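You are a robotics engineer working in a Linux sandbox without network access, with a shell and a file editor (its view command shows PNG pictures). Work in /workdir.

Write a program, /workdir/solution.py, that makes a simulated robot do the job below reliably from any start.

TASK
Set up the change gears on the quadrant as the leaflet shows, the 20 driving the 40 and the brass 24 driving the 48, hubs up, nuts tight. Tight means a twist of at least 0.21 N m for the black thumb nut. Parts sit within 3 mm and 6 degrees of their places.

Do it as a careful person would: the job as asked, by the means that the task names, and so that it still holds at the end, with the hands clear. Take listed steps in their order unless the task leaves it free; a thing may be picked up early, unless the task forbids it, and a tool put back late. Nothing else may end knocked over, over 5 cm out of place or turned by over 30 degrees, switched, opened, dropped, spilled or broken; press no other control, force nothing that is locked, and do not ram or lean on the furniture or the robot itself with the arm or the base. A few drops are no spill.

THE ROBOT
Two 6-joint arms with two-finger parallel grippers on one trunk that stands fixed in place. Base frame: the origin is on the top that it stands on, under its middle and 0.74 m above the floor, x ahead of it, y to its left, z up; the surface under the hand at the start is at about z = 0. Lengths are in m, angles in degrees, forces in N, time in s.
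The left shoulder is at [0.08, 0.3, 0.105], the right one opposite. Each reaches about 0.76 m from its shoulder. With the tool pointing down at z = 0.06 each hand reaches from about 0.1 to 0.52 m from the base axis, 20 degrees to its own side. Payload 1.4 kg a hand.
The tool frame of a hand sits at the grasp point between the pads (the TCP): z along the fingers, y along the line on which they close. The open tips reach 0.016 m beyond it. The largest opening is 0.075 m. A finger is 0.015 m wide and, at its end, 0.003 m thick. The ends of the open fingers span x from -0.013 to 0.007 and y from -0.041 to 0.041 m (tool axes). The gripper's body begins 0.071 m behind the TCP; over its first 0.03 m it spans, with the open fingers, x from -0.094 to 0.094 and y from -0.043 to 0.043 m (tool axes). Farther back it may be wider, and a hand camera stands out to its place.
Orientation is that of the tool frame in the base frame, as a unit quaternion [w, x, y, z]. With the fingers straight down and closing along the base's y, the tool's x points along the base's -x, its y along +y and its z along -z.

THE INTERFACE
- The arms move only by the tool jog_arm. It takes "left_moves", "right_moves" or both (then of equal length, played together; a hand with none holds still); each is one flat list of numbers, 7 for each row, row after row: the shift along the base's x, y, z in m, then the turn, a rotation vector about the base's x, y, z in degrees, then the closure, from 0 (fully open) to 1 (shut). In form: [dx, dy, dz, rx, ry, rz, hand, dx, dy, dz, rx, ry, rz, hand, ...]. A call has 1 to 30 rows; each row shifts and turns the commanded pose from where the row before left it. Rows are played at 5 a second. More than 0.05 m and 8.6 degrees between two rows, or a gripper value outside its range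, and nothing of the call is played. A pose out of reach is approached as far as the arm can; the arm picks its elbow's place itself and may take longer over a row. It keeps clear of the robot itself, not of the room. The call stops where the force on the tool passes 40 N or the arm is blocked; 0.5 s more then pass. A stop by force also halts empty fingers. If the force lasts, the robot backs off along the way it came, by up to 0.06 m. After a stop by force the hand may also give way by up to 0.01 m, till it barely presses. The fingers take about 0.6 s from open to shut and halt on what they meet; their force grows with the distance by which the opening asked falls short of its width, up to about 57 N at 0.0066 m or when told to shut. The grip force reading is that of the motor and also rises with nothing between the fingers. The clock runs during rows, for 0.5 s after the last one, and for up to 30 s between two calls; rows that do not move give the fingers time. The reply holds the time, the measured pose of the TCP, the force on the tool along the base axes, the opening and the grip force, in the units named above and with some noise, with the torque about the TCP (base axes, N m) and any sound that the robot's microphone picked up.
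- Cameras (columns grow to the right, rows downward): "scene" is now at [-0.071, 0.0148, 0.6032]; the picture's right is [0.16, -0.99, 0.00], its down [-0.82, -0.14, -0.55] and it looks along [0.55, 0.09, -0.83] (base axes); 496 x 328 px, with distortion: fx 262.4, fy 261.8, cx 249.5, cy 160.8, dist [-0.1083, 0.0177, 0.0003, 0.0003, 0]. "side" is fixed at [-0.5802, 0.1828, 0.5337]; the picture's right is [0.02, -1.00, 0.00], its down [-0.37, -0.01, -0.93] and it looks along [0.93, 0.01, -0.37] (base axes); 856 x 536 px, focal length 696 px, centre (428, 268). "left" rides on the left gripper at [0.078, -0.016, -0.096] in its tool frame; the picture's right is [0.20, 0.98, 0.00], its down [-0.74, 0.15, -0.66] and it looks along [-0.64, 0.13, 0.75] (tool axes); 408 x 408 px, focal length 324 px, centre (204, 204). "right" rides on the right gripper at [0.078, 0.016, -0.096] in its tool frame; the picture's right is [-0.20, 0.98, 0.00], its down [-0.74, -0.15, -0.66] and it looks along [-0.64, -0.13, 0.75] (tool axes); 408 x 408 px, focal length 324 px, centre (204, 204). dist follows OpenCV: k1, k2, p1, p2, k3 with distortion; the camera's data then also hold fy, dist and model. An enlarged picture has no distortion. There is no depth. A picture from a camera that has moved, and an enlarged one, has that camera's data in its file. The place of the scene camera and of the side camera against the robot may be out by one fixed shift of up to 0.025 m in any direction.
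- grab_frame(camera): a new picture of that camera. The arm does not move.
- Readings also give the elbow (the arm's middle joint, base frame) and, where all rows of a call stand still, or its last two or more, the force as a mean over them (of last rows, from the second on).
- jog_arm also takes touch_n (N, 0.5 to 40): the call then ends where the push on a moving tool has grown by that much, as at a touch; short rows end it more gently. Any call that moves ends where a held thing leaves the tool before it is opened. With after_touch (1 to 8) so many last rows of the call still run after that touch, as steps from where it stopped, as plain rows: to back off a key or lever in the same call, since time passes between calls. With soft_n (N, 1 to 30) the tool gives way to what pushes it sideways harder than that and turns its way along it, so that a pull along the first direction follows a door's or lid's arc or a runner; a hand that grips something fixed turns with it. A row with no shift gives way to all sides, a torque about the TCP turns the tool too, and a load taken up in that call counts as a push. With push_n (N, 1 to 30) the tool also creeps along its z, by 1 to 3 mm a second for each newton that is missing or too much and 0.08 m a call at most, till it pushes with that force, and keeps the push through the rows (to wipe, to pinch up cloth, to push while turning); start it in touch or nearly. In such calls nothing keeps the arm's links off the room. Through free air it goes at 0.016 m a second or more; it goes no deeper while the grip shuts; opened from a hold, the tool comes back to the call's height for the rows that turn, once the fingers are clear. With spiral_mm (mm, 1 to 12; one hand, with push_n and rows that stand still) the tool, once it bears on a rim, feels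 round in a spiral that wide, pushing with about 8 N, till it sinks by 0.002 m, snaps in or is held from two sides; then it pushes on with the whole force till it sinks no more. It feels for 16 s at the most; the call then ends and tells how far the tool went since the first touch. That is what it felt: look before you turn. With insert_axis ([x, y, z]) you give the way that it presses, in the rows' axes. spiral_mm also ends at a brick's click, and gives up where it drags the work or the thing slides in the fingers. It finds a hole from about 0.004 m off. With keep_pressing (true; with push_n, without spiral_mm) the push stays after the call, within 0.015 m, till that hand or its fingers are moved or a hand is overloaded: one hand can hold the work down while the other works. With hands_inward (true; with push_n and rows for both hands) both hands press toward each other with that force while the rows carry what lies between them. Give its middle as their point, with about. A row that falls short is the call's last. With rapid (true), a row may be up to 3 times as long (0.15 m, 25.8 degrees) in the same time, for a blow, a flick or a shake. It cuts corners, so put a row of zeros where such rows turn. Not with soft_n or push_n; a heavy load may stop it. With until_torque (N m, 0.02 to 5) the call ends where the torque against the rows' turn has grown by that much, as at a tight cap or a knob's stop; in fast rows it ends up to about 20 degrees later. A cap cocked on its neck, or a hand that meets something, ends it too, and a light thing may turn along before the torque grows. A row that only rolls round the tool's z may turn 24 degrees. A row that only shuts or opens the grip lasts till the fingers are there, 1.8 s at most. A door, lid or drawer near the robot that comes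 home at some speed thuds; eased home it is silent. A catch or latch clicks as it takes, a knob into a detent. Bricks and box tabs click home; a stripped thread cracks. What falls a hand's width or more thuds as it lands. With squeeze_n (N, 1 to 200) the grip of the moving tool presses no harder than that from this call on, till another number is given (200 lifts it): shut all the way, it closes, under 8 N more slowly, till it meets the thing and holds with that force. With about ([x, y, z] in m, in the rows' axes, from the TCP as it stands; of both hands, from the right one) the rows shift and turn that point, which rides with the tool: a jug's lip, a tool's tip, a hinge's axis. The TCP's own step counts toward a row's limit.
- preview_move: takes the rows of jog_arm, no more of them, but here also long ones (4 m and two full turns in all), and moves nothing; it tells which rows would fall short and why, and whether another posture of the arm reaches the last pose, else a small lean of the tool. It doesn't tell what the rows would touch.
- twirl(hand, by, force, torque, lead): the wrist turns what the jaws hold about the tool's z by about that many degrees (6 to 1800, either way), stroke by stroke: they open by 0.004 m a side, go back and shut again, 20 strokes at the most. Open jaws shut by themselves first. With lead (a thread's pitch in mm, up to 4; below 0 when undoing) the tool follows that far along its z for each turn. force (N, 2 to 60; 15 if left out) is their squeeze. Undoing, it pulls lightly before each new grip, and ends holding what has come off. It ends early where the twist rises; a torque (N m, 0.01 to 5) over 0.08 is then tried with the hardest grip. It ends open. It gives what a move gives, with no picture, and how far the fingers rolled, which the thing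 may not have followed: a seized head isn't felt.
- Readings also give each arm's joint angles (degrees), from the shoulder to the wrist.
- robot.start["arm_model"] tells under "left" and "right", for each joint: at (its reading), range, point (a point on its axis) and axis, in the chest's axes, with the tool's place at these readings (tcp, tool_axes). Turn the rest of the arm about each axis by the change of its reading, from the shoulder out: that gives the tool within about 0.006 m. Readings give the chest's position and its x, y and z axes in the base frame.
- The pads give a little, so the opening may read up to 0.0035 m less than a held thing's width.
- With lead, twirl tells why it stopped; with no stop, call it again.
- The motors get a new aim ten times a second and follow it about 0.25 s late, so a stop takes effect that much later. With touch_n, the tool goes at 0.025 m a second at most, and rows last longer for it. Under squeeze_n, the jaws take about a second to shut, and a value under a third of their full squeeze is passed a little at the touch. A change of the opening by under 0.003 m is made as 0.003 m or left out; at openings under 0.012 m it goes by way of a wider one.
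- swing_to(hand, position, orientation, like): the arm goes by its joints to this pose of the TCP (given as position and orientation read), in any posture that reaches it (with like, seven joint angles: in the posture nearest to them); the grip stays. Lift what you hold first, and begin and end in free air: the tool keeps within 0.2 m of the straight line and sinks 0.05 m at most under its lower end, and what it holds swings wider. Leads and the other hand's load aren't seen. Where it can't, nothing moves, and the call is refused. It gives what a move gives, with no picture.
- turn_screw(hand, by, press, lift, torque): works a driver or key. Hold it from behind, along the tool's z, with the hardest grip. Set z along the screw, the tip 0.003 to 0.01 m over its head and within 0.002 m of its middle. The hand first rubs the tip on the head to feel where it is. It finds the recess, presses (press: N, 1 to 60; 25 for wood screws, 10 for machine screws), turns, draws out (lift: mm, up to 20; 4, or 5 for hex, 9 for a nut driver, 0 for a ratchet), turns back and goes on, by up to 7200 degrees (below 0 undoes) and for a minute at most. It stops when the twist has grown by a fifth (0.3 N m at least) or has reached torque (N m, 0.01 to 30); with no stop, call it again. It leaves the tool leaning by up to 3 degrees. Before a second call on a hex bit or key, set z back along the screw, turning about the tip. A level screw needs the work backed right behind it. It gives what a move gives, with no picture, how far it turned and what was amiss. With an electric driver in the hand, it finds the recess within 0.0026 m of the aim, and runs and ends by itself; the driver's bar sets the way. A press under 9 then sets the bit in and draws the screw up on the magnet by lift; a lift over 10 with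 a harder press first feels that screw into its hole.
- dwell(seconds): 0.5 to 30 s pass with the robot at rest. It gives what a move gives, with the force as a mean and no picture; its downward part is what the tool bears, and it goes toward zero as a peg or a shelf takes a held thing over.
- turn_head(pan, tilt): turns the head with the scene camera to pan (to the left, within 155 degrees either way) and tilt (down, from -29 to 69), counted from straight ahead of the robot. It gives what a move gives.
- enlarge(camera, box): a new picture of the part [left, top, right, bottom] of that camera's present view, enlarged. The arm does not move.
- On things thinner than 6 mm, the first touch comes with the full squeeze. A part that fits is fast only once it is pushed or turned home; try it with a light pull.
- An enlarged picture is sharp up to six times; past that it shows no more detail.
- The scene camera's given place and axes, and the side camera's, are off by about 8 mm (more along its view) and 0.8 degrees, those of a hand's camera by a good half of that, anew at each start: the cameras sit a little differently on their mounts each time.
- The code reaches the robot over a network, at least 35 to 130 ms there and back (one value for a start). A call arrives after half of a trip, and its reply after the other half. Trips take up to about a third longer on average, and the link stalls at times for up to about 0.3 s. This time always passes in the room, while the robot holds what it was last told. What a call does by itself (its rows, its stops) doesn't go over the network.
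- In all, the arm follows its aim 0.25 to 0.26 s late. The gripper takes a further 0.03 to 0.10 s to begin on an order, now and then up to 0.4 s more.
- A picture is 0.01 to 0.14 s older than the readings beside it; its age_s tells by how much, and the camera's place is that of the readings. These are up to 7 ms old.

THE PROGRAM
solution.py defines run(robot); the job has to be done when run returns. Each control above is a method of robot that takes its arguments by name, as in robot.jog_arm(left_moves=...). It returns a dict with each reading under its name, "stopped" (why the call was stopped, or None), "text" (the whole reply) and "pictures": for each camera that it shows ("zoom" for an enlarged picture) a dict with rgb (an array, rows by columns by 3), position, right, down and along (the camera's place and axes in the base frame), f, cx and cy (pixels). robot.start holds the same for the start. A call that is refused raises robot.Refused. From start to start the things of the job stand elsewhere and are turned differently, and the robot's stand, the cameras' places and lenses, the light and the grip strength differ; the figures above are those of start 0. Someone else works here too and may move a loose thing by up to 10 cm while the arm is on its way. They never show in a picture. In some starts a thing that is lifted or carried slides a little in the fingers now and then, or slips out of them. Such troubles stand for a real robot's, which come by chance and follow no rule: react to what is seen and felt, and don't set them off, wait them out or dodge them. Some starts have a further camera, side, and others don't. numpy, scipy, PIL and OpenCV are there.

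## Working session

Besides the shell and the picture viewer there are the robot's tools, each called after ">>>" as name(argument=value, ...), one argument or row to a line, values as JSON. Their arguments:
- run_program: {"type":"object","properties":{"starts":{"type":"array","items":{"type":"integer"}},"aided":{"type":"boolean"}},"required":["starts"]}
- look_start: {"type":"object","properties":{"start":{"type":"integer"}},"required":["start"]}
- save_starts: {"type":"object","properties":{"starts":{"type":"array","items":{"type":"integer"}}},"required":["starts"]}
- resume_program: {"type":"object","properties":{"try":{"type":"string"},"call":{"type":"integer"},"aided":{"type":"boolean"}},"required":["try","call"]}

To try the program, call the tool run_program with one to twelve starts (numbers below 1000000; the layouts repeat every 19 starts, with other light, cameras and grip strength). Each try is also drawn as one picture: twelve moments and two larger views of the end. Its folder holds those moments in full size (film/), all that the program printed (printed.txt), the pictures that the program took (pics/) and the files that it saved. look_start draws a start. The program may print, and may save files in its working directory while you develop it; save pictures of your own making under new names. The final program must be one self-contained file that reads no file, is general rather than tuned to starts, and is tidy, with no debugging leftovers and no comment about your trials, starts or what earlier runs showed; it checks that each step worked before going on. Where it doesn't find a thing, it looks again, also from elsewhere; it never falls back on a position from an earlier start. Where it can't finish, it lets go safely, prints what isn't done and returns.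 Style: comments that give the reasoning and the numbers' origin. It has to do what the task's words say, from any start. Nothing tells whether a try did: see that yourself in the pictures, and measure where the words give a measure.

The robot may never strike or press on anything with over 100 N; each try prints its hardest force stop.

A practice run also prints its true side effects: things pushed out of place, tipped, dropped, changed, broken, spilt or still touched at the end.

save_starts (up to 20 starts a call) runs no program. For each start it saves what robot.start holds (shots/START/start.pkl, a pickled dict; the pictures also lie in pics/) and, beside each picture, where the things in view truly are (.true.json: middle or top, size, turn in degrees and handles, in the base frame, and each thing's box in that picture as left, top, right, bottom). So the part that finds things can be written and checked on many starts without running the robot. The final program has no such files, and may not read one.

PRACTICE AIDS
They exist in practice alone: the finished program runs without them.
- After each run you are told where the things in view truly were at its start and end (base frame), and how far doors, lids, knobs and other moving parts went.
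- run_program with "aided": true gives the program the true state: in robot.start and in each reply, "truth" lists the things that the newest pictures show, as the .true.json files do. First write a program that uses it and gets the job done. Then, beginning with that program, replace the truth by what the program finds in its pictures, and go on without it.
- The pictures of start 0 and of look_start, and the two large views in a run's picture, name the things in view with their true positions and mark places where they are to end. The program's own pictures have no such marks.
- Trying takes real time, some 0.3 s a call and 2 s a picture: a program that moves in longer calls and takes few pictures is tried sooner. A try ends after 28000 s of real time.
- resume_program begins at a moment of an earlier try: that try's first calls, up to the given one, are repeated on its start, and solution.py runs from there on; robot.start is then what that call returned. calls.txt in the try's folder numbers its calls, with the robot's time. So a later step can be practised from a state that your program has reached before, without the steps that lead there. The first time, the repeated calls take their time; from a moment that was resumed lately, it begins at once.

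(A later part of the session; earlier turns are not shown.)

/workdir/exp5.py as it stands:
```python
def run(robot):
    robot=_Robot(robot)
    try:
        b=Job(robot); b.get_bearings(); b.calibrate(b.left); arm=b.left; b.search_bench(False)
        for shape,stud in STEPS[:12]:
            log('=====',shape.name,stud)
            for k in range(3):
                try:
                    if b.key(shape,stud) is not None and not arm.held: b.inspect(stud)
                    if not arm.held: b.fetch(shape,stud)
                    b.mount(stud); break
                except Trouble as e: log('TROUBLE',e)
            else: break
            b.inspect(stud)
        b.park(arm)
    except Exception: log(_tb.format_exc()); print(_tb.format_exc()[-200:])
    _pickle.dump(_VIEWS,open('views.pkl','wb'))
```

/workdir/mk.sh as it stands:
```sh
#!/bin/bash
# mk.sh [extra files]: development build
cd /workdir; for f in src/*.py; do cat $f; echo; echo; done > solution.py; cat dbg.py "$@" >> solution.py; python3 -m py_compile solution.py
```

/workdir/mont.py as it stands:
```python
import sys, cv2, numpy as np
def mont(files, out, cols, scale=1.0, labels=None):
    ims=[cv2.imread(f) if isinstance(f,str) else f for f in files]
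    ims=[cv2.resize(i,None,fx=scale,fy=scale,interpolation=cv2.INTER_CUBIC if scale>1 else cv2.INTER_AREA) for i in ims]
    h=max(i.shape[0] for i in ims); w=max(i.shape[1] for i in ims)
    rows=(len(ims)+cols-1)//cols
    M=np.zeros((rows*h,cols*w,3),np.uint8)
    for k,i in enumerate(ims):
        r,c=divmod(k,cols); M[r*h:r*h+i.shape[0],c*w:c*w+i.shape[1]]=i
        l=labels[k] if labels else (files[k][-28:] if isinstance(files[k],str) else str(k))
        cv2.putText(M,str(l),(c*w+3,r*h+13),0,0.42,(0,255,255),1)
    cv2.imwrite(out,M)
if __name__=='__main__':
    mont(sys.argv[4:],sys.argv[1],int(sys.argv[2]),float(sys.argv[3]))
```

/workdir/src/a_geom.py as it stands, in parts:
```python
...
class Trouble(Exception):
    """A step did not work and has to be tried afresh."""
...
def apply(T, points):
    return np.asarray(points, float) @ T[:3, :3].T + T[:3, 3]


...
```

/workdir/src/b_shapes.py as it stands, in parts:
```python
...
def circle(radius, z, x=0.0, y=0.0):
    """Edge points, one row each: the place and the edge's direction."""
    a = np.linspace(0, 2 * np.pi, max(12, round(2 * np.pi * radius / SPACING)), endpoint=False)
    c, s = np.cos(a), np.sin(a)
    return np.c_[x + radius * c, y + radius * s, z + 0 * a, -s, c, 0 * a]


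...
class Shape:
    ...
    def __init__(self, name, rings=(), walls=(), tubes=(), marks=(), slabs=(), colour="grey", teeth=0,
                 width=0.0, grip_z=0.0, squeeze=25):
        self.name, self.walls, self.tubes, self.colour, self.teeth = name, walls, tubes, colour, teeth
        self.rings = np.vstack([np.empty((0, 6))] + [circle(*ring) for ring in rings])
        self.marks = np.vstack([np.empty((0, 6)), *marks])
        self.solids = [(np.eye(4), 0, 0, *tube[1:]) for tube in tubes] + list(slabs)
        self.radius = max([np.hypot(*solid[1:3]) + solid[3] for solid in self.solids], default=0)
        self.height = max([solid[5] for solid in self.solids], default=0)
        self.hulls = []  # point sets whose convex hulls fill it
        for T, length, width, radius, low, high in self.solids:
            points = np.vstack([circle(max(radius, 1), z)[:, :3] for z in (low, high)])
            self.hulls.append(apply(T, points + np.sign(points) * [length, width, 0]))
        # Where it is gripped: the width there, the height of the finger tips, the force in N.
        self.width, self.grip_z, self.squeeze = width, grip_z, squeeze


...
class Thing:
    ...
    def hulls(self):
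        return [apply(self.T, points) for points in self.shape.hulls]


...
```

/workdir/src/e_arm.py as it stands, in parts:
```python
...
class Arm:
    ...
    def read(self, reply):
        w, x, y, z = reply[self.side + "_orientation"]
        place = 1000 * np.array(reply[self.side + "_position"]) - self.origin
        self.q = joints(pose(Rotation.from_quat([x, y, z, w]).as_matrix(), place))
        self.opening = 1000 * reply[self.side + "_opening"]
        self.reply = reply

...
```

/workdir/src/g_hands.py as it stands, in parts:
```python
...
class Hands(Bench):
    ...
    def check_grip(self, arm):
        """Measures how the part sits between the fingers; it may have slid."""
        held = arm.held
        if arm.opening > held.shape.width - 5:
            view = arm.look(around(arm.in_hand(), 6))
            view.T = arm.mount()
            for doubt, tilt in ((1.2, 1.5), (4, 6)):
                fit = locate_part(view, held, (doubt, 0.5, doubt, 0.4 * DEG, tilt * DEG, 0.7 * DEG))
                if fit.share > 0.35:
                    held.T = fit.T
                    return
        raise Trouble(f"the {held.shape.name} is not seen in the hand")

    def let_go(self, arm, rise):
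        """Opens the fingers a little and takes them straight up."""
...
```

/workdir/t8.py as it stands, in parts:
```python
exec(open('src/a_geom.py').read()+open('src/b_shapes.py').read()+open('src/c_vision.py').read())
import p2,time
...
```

View /workdir/my/a1.png

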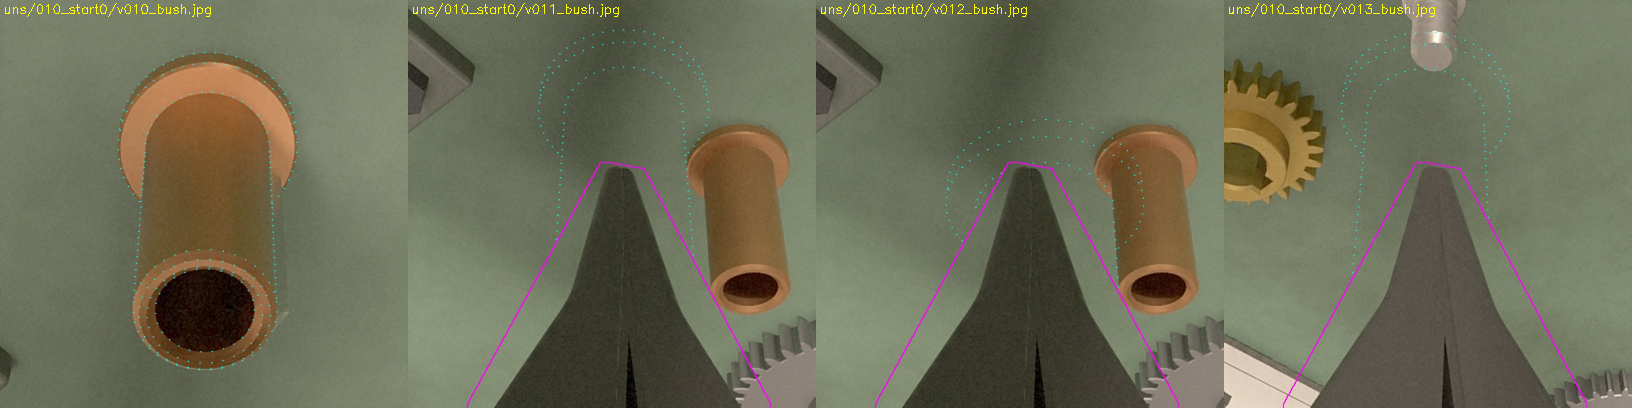

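View /workdir/runs/010_start0/film.png

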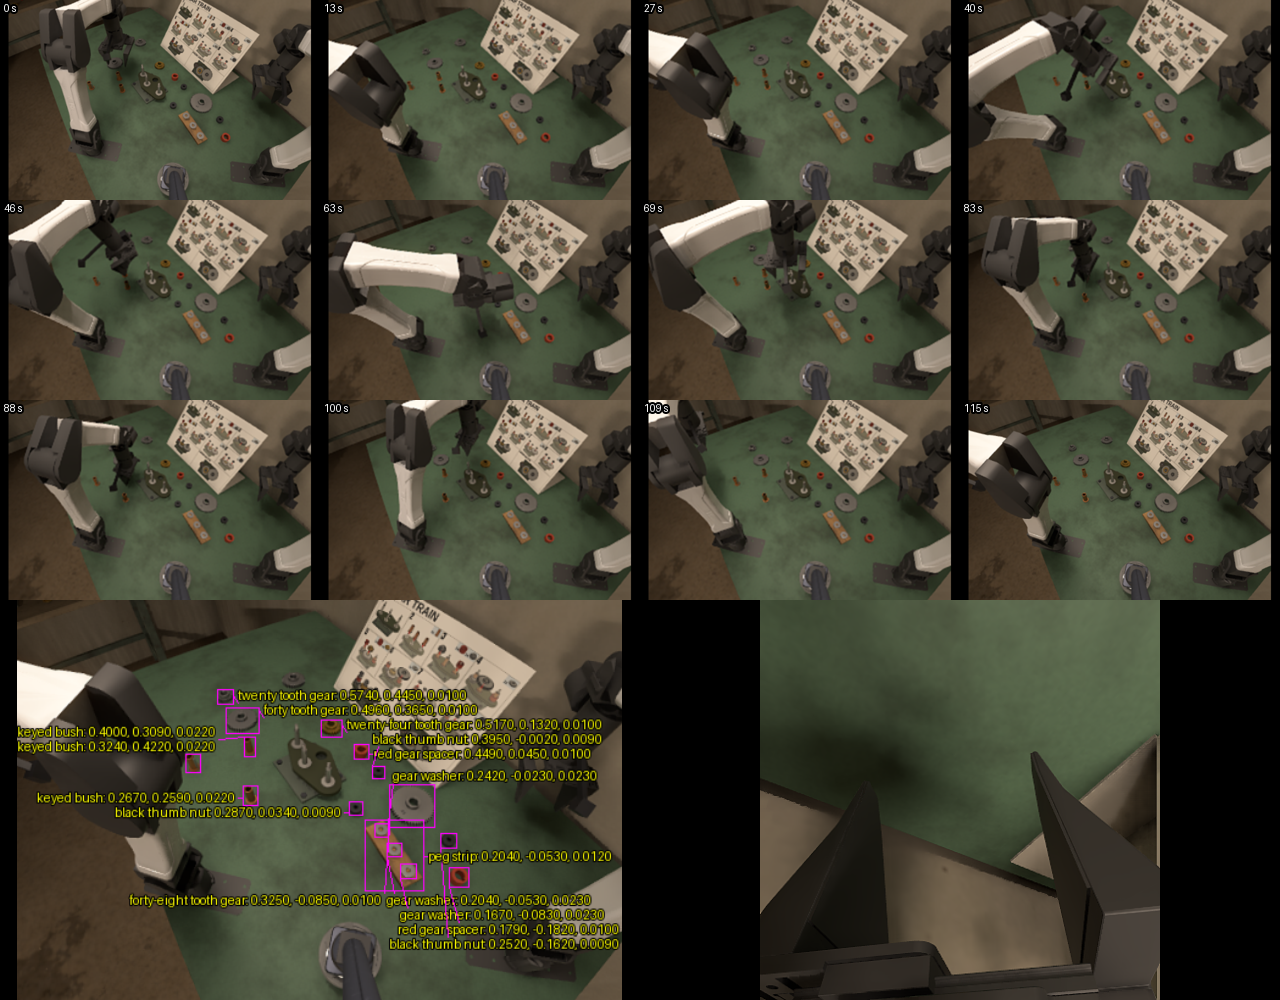

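```bash
cd /workdir; python3 - <<'E'
import re
p='src/b_shapes.py'; s=open(p).read()
s=s.replace("""        for T, length, width, radius, low, high in self.solids:
            points = np.vstack([circle(max(radius, 1), z)[:, :3] for z in (low, high)])
            self.hulls.append(apply(T, points + np.sign(points) * [length, width, 0]))""","""        for T, x, y, radius, low, high in self.solids:
            points = np.vstack([circle(max(radius, 1), z)[:, :3] for z in (low, high)])
            self.hulls.append(apply(T, points + np.sign(points) * [x, y, 0]))""")
open(p,'w').write(s)
p='src/g_hands.py'; s=open(p).read()
s=s.replace("""                    held.T = fit.T
                    return
        raise Trouble(f"the {held.shape.name} is not seen in the hand")""","""                    held.T = fit.T
                    return
        else:
            arm.held = None
        raise Trouble(f"the {held.shape.name} is not seen in the hand")""")
open(p,'w').write(s)
E
sed -i 's/for k in range(3):/for k in range(5):/' exp5.py; ./mk.sh exp5.py
```

```text
(no output)
```

>>> run_program(
  starts=[0],
)

```text
start 0: the program ran to its end; ended at 731 s after 399 calls; force stops 0; side effects: none; picture: runs/011_start0/film.png
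truly, at the start (base frame, m): keyed bush middle [0.324, 0.422, 0.022], turned -97.0 degrees; gear washer middle [0.242, -0.023, 0.023], turned -142.0 degrees; keyed bush middle [0.4, 0.309, 0.022], turned 38.0 degrees; gear washer middle [0.204, -0.053, 0.023], turned -142.0 degrees; keyed bush middle [0.333, 0.273, 0.022], turned 61.0 degrees; gear washer middle [0.167, -0.083, 0.023], turned -142.0 degrees; twenty tooth gear middle [0.574, 0.445, 0.01], turned 73.0 degrees; forty tooth gear middle [0.496, 0.365, 0.01], turned 119.0 degrees; twenty-four tooth gear middle [0.517, 0.132, 0.01], turned 42.0 degrees; forty-eight tooth gear middle [0.325, -0.085, 0.01], turned -126.0 degrees; red gear spacer middle [0.179, -0.182, 0.01], turned -141.0 degrees; red gear spacer middle [0.449, 0.045, 0.01], turned -76.0 degrees; black thumb nut middle [0.287, 0.034, 0.009], turned 21.0 degrees; black thumb nut middle [0.395, -0.002, 0.009], turned -144.0 degrees; black thumb nut middle [0.252, -0.162, 0.009], turned 41.0 degrees; peg strip middle [0.204, -0.053, 0.012], turned -142.0 degrees
truly, at the end (base frame, m): keyed bush middle [0.328, 0.102, 0.056], turned 151.0 degrees; gear washer middle [0.242, -0.023, 0.023], turned -142.0 degrees; keyed bush middle [0.367, 0.163, 0.056], turned 84.0 degrees; gear washer middle [0.204, -0.053, 0.023], turned -142.0 degrees; keyed bush middle [0.42, 0.193, 0.056], turned 91.0 degrees; gear washer middle [0.167, -0.083, 0.023], turned -142.0 degrees; twenty tooth gear middle [0.421, 0.193, 0.048], turned 92.0 degrees; forty tooth gear middle [0.367, 0.162, 0.048], turned 85.0 degrees; twenty-four tooth gear middle [0.517, 0.132, 0.01], turned 42.0 degrees; forty-eight tooth gear middle [0.325, -0.085, 0.01], turned -126.0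 degrees; red gear spacer middle [0.179, -0.182, 0.01], turned -141.0 degrees; red gear spacer middle [0.328, 0.101, 0.048], turned 149.0 degrees; black thumb nut middle [0.287, 0.034, 0.009], turned 21.0 degrees; black thumb nut middle [0.395, -0.002, 0.009], turned -144.0 degrees; black thumb nut middle [0.252, -0.162, 0.009], turned 41.0 degrees; peg strip middle [0.204, -0.053, 0.012], turned -142.0 degrees
```

```bash
cd /workdir; sed -n '17,200p' runs/011_start0/log.txt | sed 's/ sd \[[^]]*\]//' | cut -c1-200
```

```text
[39] plan -> ('bush', [326.9, 259.1, 0.0], 0, False, 'left', 'direct', True, 'q', [-4.0, 3.0, 122.0, 46.0, 12.0, 44.0], 'pitch', 16)
[43]   v10 bush share 0.55 [-0.6, 0.7, 0.5, -0.1, -0.2, 0.0] rng -0.1 0.1s
[43]   key None best 90 0.37 rival 0.35 az -51
[43] plan -> ('bush', [326.5, 257.5, 0.5], -38, False, 'left', 'direct', True, 'q', [-6.0, 9.0, 116.0, 50.0, 3.0, 13.0], 'pitch', 8)
[46]   v11 bush share 0.56 [-0.1, -0.0, -0.0, 0.2, -0.1, 0.0] rng 0.0 0.1s
[46]   key None best 58 0.33 rival 0.32 az -114
[46] plan -> ('bush', [326.2, 257.3, 0.5], -8, False, 'left', 'direct', True, 'q', [-7.0, 9.0, 116.0, 51.0, 4.0, 22.0], 'pitch', 8)
[54]   v12 bush share 0.53 [-0.5, -1.0, 0.3, -0.2, -0.1, 0.1] rng -0.1 0.1s
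[54] take -> ('opening', 19.9, 'held', [4.1, -1.0, 32.5], 'tilt', np.float64(7.9))
[54] mount ('bush', 'A')
[57]   v13 bush share 0.49 [0.2, -0.0, -0.1, 0.1, 0.1, -0.0] rng -0.1 0.1s
[58]   v14 plate share 0.73 [0.4, -0.2, 1.6, 0.1, 0.1, -0.2] rng -0.0 0.3s
[58] take_aim -> ([0.4, -0.2, 1.6, 0.1, 0.1, -0.2], 'q', [-15.0, 29.0, 63.0, 82.0, -0.0, -8.0])
[81] press_down -> ('depth 50.5 left -0.4', [414.5, 177.5, 35.1], [-0.1, 0.1, 0.7])
[83] mount -> done
[86]   v15 plate share 0.78 [0.4, -0.1, 0.7, -0.2, -0.1, 0.0] rng -0.0 0.3s
[87]   v16 bush share 0.48 [0.2, -0.1, -0.1, -0.2, -0.2, 0.0] rng 0.7 0.2s
[87]   v17 bush share 0.48 [0.2, -0.1, 0.0, -0.1, -0.2, 0.0] rng 0.8 0.1s
[87]   key 85.2 best 85 0.54 rival 0.36 az -46
[87] inspect -> ('A', np.float64(-0.1), [np.float64(85.2)])
[87] ===== bush B
[87] plan -> ('bush', [395.8, 295.7, 0.0], 0, False, 'left', 'direct', True, 'q', [0.0, 22.0, 98.0, 56.0, 6.0, 41.0], 'pitch', 8)
[91]   v18 bush share 0.59 [-0.3, 0.7, 0.9, 0.1, -0.2, -0.0] rng -0.2 0.1s
[91]   key None best 36 0.40 rival 0.34 az -115
[91] plan -> ('bush', [394.0, 294.9, 0.9], -28, False, 'left', 'direct', True, 'q', [1.0, 22.0, 98.0, 54.0, 3.0, 12.0], 'pitch', 8)
[94]   v19 bush share 0.61 [-0.3, 0.3, 0.6, 0.3, -0.4, -0.0] rng -0.1 0.1s
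[94]   key None best 119 0.24 rival 0.20 az -62
[94] plan -> ('bush', [393.9, 295.8, 1.5], 0, False, 'left', 'direct', True, 'q', [1.0, 22.0, 98.0, 55.0, 4.0, 22.0], 'pitch', 8)
[105]   v20 bush share 0.49 [-0.4, -1.0, 0.4, 0.2, -0.2, -0.1] rng -0.1 0.1s
[105] take -> ('opening', 19.2, 'held', [3.2, -1.0, 34.1], 'tilt', np.float64(8.0))
[105] mount ('bush', 'B')
[108]   v21 bush share 0.51 [0.1, -0.0, -0.1, 0.0, 0.1, -0.0] rng -0.1 0.1s
[109]   v22 plate share 0.68 [-0.3, 0.6, 1.2, -0.0, 0.4, 0.0] rng -0.0 0.3s
[109] take_aim -> ([0.1, 0.6, 1.2, -0.0, 0.4, 0.0], 'q', [-21.0, 19.0, 78.0, 81.0, -5.0, -44.0])
[130] press_down -> ('depth 49.9 left -0.2', [361.3, 147.9, 35.0], [-0.7, -0.4, -1.6])
[132] mount -> done
[135]   v23 plate share 0.63 [-0.7, -0.6, 0.1, 0.0, 0.0, -0.2] rng -0.0 0.3s
[136]   v24 bush share 0.43 [0.7, -0.0, 0.6, -0.6, -0.4, 0.0] rng 1.2 0.2s
[136]   v25 bush share 0.47 [0.6, 0.1, -0.1, -0.3, -0.2, 0.0] rng 1.4 0.1s
[136]   key 83.8 best 84 0.55 rival 0.34 az -39
[136] inspect -> ('B', np.float64(0.6), [np.float64(83.8)])
[136] ===== bush C
[136] plan -> ('bush', [319.3, 407.8, 0.0], 0, False, 'left', 'direct', True, 'q', [27.0, 12.0, 112.0, 53.0, -5.0, -45.0], 'pitch', 8)
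[140]   v26 bush share 0.58 [-0.2, -1.2, 1.5, 0.7, 0.3, 0.0] rng -0.3 0.1s
[140]   key -96.0 best -96 0.56 rival 0.27 az -2
[140] plan -> ('bush', [315.8, 408.1, 1.5], -96, True, 'left', 'direct', True, 'q', [27.0, 11.0, 112.0, 53.0, -4.0, -36.0], 'pitch', 8)
[148]   v27 bush share 0.54 [0.3, 0.2, 0.2, -0.3, -0.3, 0.1] rng 0.1 0.1s
[148] take -> ('opening', 17.5, 'held', [3.9, 0.2, 32.3], 'tilt', np.float64(7.6))
[148] mount ('bush', 'C')
[151]   v28 bush share 0.53 [0.1, -0.1, 1.1, 0.1, -0.1, -0.0] rng 0.4 0.1s
[152]   v29 plate share 0.60 [0.6, -0.9, 1.1, -0.3, -0.0, -0.1] rng -0.0 0.4s
[152] take_aim -> ([0.6, -0.7, 1.1, -0.3, -0.0, -0.1], 'q', [-36.0, 18.0, 79.0, 78.0, 4.0, 16.0])
[176] press_down -> ('depth 50.0 left 0.5', [322.2, 85.8, 35.6], [-3.5, 1.4, -1.1])
[178] mount -> done
[181]   v30 plate share 0.52 [0.7, -0.3, 0.2, -0.1, -0.1, 0.2] rng 0.0 0.4s
[182]   v31 bush share 0.56 [0.1, -0.2, 0.2, -0.2, -0.1, 0.0] rng 0.6 0.2s
[182]   v32 bush share 0.57 [0.1, -0.1, 0.0, -0.2, -0.1, -0.0] rng 0.6 0.1s
[182]   key 150.0 best 150 0.64 rival 0.31 az 4
[182] inspect -> ('C', np.float64(0.2), [np.float64(150.0)])
[182] ===== 20-tooth gear A
[185]   v33 plate share 0.48 [-0.4, -0.8, 0.3, -0.5, -0.3, 0.0] rng 0.0 0.3s
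[186]   v34 bush share 0.57 [0.3, 0.1, -0.0, 0.1, 0.4, -0.0] rng -0.1 0.2s
[186]   v35 bush share 0.58 [0.3, 0.1, -0.0, 0.0, 0.4, -0.0] rng -0.2 0.1s
[186]   key 83.7 best 84 0.58 rival 0.35 az -12
[186] inspect -> ('A', np.float64(-0.0), [np.float64(83.7)])
[186] plan -> ('20-tooth gear', [572.1, 432.4, 0.0], 0, False, 'left', 'direct', False, 'q', [16.0, 43.0, 73.0, 32.0, 2.0, 1.0], 'pitch', 35)
[190]   v36 20-tooth share 0.42 [-3.7, -2.1, 2.9, 0.5, -0.2, 1.6] rng -1.4 0.2s
[190]   key 73.6 best 74 0.49 rival 0.10 az -129
[190] plan -> ('20-tooth gear', [568.1, 432.7, 2.9], 74, True, 'left', 'direct', True, 'q', [16.0, 53.0, 51.0, 54.0, 2.0, 2.0], 'pitch', 25)
[199]   v37 20-tooth share 0.44 [-0.4, 0.0, -0.8, 0.5, -0.3, 0.7] rng -0.5 0.1s
[199] take -> ('opening', 30.1, 'held', [10.0, 0.0, 24.8], 'tilt', np.float64(25.0))
[199] mount ('20-tooth gear', 'A')
[202]   v38 20-tooth share 0.39 [0.1, -0.1, -0.2, 0.2, -0.0, 0.1] rng -0.2 0.1s
[203]   v39 plate share 0.53 [0.6, -0.4, 1.9, 0.3, -0.3, -0.4] rng -0.0 0.3s
[205]   v40 20-tooth share 0.41 [-0.0, -0.1, -0.0, -0.0, -0.1, -0.5] rng -0.0 0.1s
[206]   v41 plate share 0.47 [-0.3, 1.6, -0.0, -0.2, 0.1, -0.1] rng 0.1 0.2s
[206] take_aim -> ([0.1, 1.1, 1.8, 0.1, -0.2, -0.4], 'q', [-20.0, 15.0, 86.0, 64.0, -17.0, -42.0])
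[217] press_down -> ('depth 45.3 left 33.6', [415.1, 179.4, 73.4], [-1.9, -0.8, -0.4])
[218] wiggle -> ([414.1, 179.0, 69.8], [-1.1, 0.9, -2.0])
[226] press_down -> ('depth 29.9 left 9.0', [414.9, 178.6, 48.8], [-1.8, 0.3, -0.8])
[227] wiggle -> ([414.5, 178.4, 48.8], [-0.5, 1.4, -0.5])
[231] press_down -> ('depth 8.9 left -0.5', [414.6, 178.1, 39.4], [-3.7, 1.2, -1.3])
[233] mount -> done
[237]   v42 plate share 0.44 [-0.1, -0.4, 0.8, -0.2, -0.1, -0.0] rng -0.0 0.4s
[238]   v43 20-tooth share 0.54 [0.5, 0.2, -0.3, 0.1, 0.3, 8.4] rng -1.7 0.6s
[238]   v44 bush share 0.67 [0.2, 0.2, -0.3, 0.0, 0.2, 0.0] rng 0.4 0.1s
[238]   key 91.2 best 91 0.54 rival 0.24 az -4
[238] inspect -> ('A', np.float64(-0.3), [np.float64(91.2), np.float64(92.1)])
[238] ===== spacer C
[242]   v45 plate share 0.44 [0.6, -1.0, 0.4, 0.0, -0.2, 0.0] rng 0.0 0.4s
[243]   v46 bush share 0.57 [0.1, -0.1, -0.1, -0.4, -0.1, 0.0] rng 0.5 0.2s
[243]   v47 bush share 0.57 [0.1, -0.1, 0.0, -0.3, -0.0, 0.0] rng 0.5 0.1s
[243]   key 150.0 best 150 0.65 rival 0.31 az 5
[243] inspect -> ('C', np.float64(-0.1), [np.float64(150.0)])
[243] plan -> ('spacer', [443.7, 30.8, 0.0], 0, False, 'left', 'direct', True, 'q', [-32.0, 43.0, 69.0, 55.0, -4.0, -16.0], 'pitch', 16)
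[248]   v48 spacer share 0.66 [-2.3, -0.0, 2.5, -0.2, -0.1, -0.0] rng -1.4 0.1s
[248]   key -76.5 best -77 0.44 rival 0.22 az 108
[248] plan -> ('spacer', [444.4, 31.1, 2.5], -77, True, 'left', 'direct', True, 'q', [-32.0, 46.0, 63.0, 65.0, -12.0, -56.0], 'pitch', 16)
[251]   v49 spacer share 0.69 [-0.5, -0.4, 0.7, -0.2, 0.1, -0.0] rng -0.4 0.1s
[251]   key -75.0 best -75 0.41 rival 0.19 az 69
[251] plan -> ('spacer', [442.4, 29.7, 3.2], -75, True, 'left', 'direct', True, 'q', [-33.0, 46.0, 63.0, 65.0, -12.0, -56.0], 'pitch', 16)
[259]   v50 spacer share 0.72 [-0.6, -0.0, -0.2, 0.1, 0.2, -0.1] rng 0.1 0.1s
[259] take -> ('opening', 31.5, 'held', [2.8, -0.0, 18.2], 'tilt', np.float64(16.0))
[259] mount ('spacer', 'C')
[262]   v51 spacer share 0.78 [-0.0, 0.1, 0.0, -0.1, -0.0, 0.1] rng 0.1 0.1s
[263]   v52 plate share 0.55 [-0.6, -1.4, -0.3, -0.2, 0.1, -0.1] rng 0.0 0.3s
[265]   v53 spacer share 0.71 [-0.0, -0.0, 0.1, 0.0, -0.0, -0.0] rng 0.1 0.1s
[266]   v54 plate share 0.46 [-0.1, -1.1, 0.6, -0.0, -0.1, -0.3] rng 0.0 0.2s
[266] take_aim -> ([-0.6, -2.3, 0.3, -0.2, 0.0, -0.5], 'q', [-34.0, 13.0, 88.0, 77.0, 17.0, 76.0])
[287] press_down -> ('depth 45.5 left 2.0', [321.6, 85.5, 40.4], [0.5, -1.0, 0.2])
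[289] mount -> done
[292]   v55 plate share 0.45 [1.1, 0.0, 0.3, 0.1, -0.1, 0.3] rng 0.0 0.4s
[293]   v56 spacer share 0.64 [-0.3, -0.5, 0.1, -0.1, 0.4, -0.0] rng -0.2 0.2s
[293]   v57 bush share 0.58 [-0.1, -0.3, -0.0, -0.2, -0.0, -0.0] rng 0.5 0.1s
[293]   key 150.0 best 150 0.57 rival 0.27 az 4
[293] inspect -> ('C', np.float64(0.1), [np.float64(150.0), np.float64(150.0)])
[293] ===== 40-tooth gear B
[296]   v58 plate share 0.46 [0.3, -0.0, 0.8, -0.4, 0.3, -0.3] rng -0.0 0.5s
[297]   v59 bush share 0.56 [-0.5, -0.2, -0.0, -0.2, -0.2, 0.0] rng 0.6 0.2s
[297]   v60 bush share 0.55 [-0.5, -0.1, 0.0, -0.2, -0.2, 0.0] rng 0.7 0.1s
[297]   key 82.3 best 82 0.57 rival 0.34 az -7
[297] inspect -> ('B', np.float64(-0.0), [np.float64(82.3)])
[297] plan -> ('40-tooth gear', [494.4, 352.8, 0.0], 0, False, 'left', 'direct', True, 'q', [9.0, 39.0, 75.0, 53.0, 2.0, 2.0], 'pitch', 16)
[301]   v61 40-tooth share 0.61 [-2.0, -0.7, 2.9, 0.4, 0.1, 1.6] rng -0.4 0.2s
[301]   key 118.6 best 119 0.45 rival 0.17 az -79
[301] plan -> ('40-tooth gear', [489.7, 352.0, 2.9], 119, True, 'left', 'direct', True, 'q', [9.0, 46.0, 61.0, 67.0, 1.0, 2.0], 'pitch', 8)
[310]   v62 40-tooth share 0.57 [-0.3, -0.0, -0.3, -0.2, -0.3, 0.1] rng -0.0 0.2s
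[310] take -> ('opening', 30.4, 'held', [3.3, -0.0, 25.5], 'tilt', np.float64(7.8))
[310] mount ('40-tooth gear', 'B')
[313]   v63 40-tooth share 0.50 [-0.1, 0.0, 0.1, 0.0, -0.0, -0.0] rng 0.0 0.2s
[314]   v64 plate share 0.47 [-1.5, -0.7, 1.2, -0.6, 0.2, 0.8] rng -0.0 0.4s
[314] take_aim -> ([-1.4, -0.3, 1.2, -0.6, 0.2, 0.8], 'q', [-23.0, 19.0, 79.0, 76.0, 2.0, 6.0])
[330] press_down -> ('depth 32.8 left -0.9', [360.6, 147.3, 51.8], [0.4, -0.6, -2.5])
[338] press_down -> ('depth 11.8 left 0.9', [361.0, 147.5, 40.2], [-1.7, 1.0, -4.3])
[340] mount -> done
[343]   v65 plate share 0.41 [0.4, 0.7, 1.1, -0.2, -0.2, -0.1] rng -0.1 0.4s
[344]   v66 40-tooth share 0.62 [-0.6, 0.1, 0.2, 0.2, 0.2, 0.8] rng -0.1 0.5s
[344]   v67 bush share 0.66 [-0.5, -0.1, -0.2, 0.0, 0.1, 0.0] rng 1.2 0.1s
[344]   key 83.8 best 84 0.46 rival 0.29 az -4
[344] inspect -> ('B', np.float64(0.2), [np.float64(83.8), np.float64(85.3)])
[344] ===== spacer A
[347]   v68 plate share 0.43 [-0.3, 0.2, 0.4, -0.2, -0.1, 0.2] rng -0.0 0.5s
[348]   v69 20-tooth share 0.52 [0.9, 0.3, -0.1, 0.2, 0.2, -0.2] rng -2.0 0.6s
[348]   v70 bush share 0.71 [0.7, 0.1, -0.1, 0.1, 0.2, -0.0] rng 0.3 0.1s
[348]   key 89.7 best 90 0.52 rival 0.30 az -6
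[348] inspect -> ('A', np.float64(-0.1), [np.float64(89.7), np.float64(91.9)])
[348] plan -> ('spacer', [172.7, -198.0, 0.0], 0, False, 'left', 'direct', False, 'q', [-74.0, 32.0, 93.0, 23.0, 3.0, 3.0], 'pitch', 35)
[353]   v71 spacer share 0.16 [1.5, 3.1, 1.1, -0.1, -0.1, -0.0] rng -0.8 0.1s
[353] take_stock -> [('was', 160.0, -98.0), ('was', 199.0, -68.0), ('was', 236.0, -38.0), ('nut', 245.0, -177.0), ('48-', 320.0, -101.0), ('nut', 282.0, 19.0), ('nut', 390.0, -16.0), ('32-', 687.0, 26
[353] TROUBLE the spacer is not where it was
[357]   v73 plate share 0.42 [-0.5, 0.7, 1.0, -0.2, -0.1, 0.2] rng -0.1 0.5s
[358]   v74 20-tooth share 0.53 [0.8, 0.2, -0.1, 0.2, 0.3, -0.0] rng -1.4 0.6s
[358]   v75 bush share 0.69 [0.5, 0.0, -0.2, 0.0, 0.2, 0.0] rng 0.7 0.1s
[358]   key 89.7 best 90 0.52 rival 0.29 az -5
[358] inspect -> ('A', np.float64(-0.1), [np.float64(89.7), np.float64(91.9)])
[358] plan -> ('spacer', [174.6, -210.8, 0.0], 0, False, 'left', 'direct', False, 'q', [-80.0, 27.0, 110.0, -4.0, -16.0, -14.0], 'pitch', 52)
[363]   v76 spacer share 0.20 [-1.2, 4.6, 2.6, -0.4, -0.3, 0.0] rng -1.6 0.1s
[363] take_stock -> [('was', 160.0, -98.0), ('was', 199.0, -68.0), ('was', 236.0, -38.0), ('nut', 245.0, -177.0), ('48-', 320.0, -101.0), ('nut', 282.0, 19.0), ('nut', 390.0, -16.0), ('32-', 687.0, 26
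[363] TROUBLE the spacer is not where it was
[368]   v78 plate share 0.43 [-0.3, -0.2, 0.8, -0.2, -0.2, 0.0] rng -0.0 0.4s
[369]   v79 20-tooth share 0.53 [0.9, 0.3, -0.2, 0.2, 0.3, 0.0] rng -1.7 0.6s
[369]   v80 bush share 0.64 [0.6, 0.1, -0.2, 0.0, 0.3, -0.0] rng 0.7 0.1s
[369]   key 89.7 best 90 0.53 rival 0.29 az -5
[369] inspect -> ('A', np.float64(-0.2), [np.float64(89.7), np.float64(91.9)])
[369] plan -> ('spacer', [183.4, -213.6, 0.0], 0, False, 'left', 'direct', False, 'q', [-79.0, 28.0, 108.0, -3.0, -16.0, -14.0], 'pitch', 52)
[374]   v81 spacer share 0.24 [-1.2, 3.6, 3.1, -0.8, -0.5, 0.0] rng -1.5 0.1s
[374] take_stock -> [('was', 160.0, -98.0), ('was', 199.0, -68.0), ('was', 236.0, -38.0), ('nut', 245.0, -177.0), ('48-', 320.0, -101.0), ('nut', 282.0, 19.0), ('nut', 390.0, -16.0), ('32-', 687.0, 26
[374] TROUBLE the spacer is not where it was
[378]   v83 plate share 0.43 [-0.8, -0.6, 0.4, -0.3, -0.1, 0.0] rng 0.0 0.5s
[379]   v84 20-tooth share 0.52 [1.1, 0.3, -0.1, 0.1, 0.2, -0.0] rng -2.1 0.6s
[379]   v85 bush share 0.69 [0.8, 0.2, -0.1, 0.1, 0.2, -0.0] rng 0.0 0.1s
[379]   key 89.7 best 90 0.53 rival 0.28 az -6
[379] inspect -> ('A', np.float64(-0.1), [np.float64(89.7), np.float64(91.9)])
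[379] plan -> ('spacer', [181.9, -209.5, 0.0], 0, False, 'left', 'direct', False, 'q', [-79.0, 27.0, 109.0, -4.0, -16.0, -14.0], 'pitch', 52)
[384]   v86 spacer share 0.18 [-0.9, 4.3, 3.9, -0.5, 0.2, -0.0] rng -1.7 0.1s
[384] take_stock -> [('was', 160.0, -98.0), ('was', 199.0, -68.0), ('was', 236.0, -38.0), ('nut', 245.0, -177.0), ('48-', 320.0, -101.0), ('nut', 282.0, 19.0), ('nut', 390.0, -16.0), ('32-', 687.0, 26
[384] TROUBLE the spacer is not where it was
[388]   v88 plate share 0.43 [-0.2, -0.3, 0.9, -0.2, -0.2, 0.3] rng -0.0 0.5s
[389]   v89 20-tooth share 0.53 [0.9, 0.3, -0.2, 0.2, 0.3, -0.0] rng -1.9 0.7s
[389]   v90 bush share 0.73 [0.7, 0.1, -0.2, 0.1, 0.2, 0.0] rng 0.5 0.1s
[389]   key 89.7 best 90 0.53 rival 0.29 az -5
[389] inspect -> ('A', np.float64(-0.2), [np.float64(89.7), np.float64(91.9)])
[389] plan -> ('spacer', [180.2, -211.1, 0.0], 0, False, 'left', 'direct', False, 'q', [-79.0, 28.0, 109.0, -4.0, -16.0, -14.0], 'pitch', 52)
[395]   v91 spacer share 0.21 [-1.5, 4.6, 2.9, -0.5, -0.5, 0.0] rng -1.7 0.1s
```

```bash
cd /workdir/runs/011_start0; python3 ../../mont.py ../../my/a1.png 4 0.5 v071_*.jpg v072_*.jpg v076_*.jpg v077_*.jpg v063_* v064_* v065_* v066_*
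```

```text
(no output)
```

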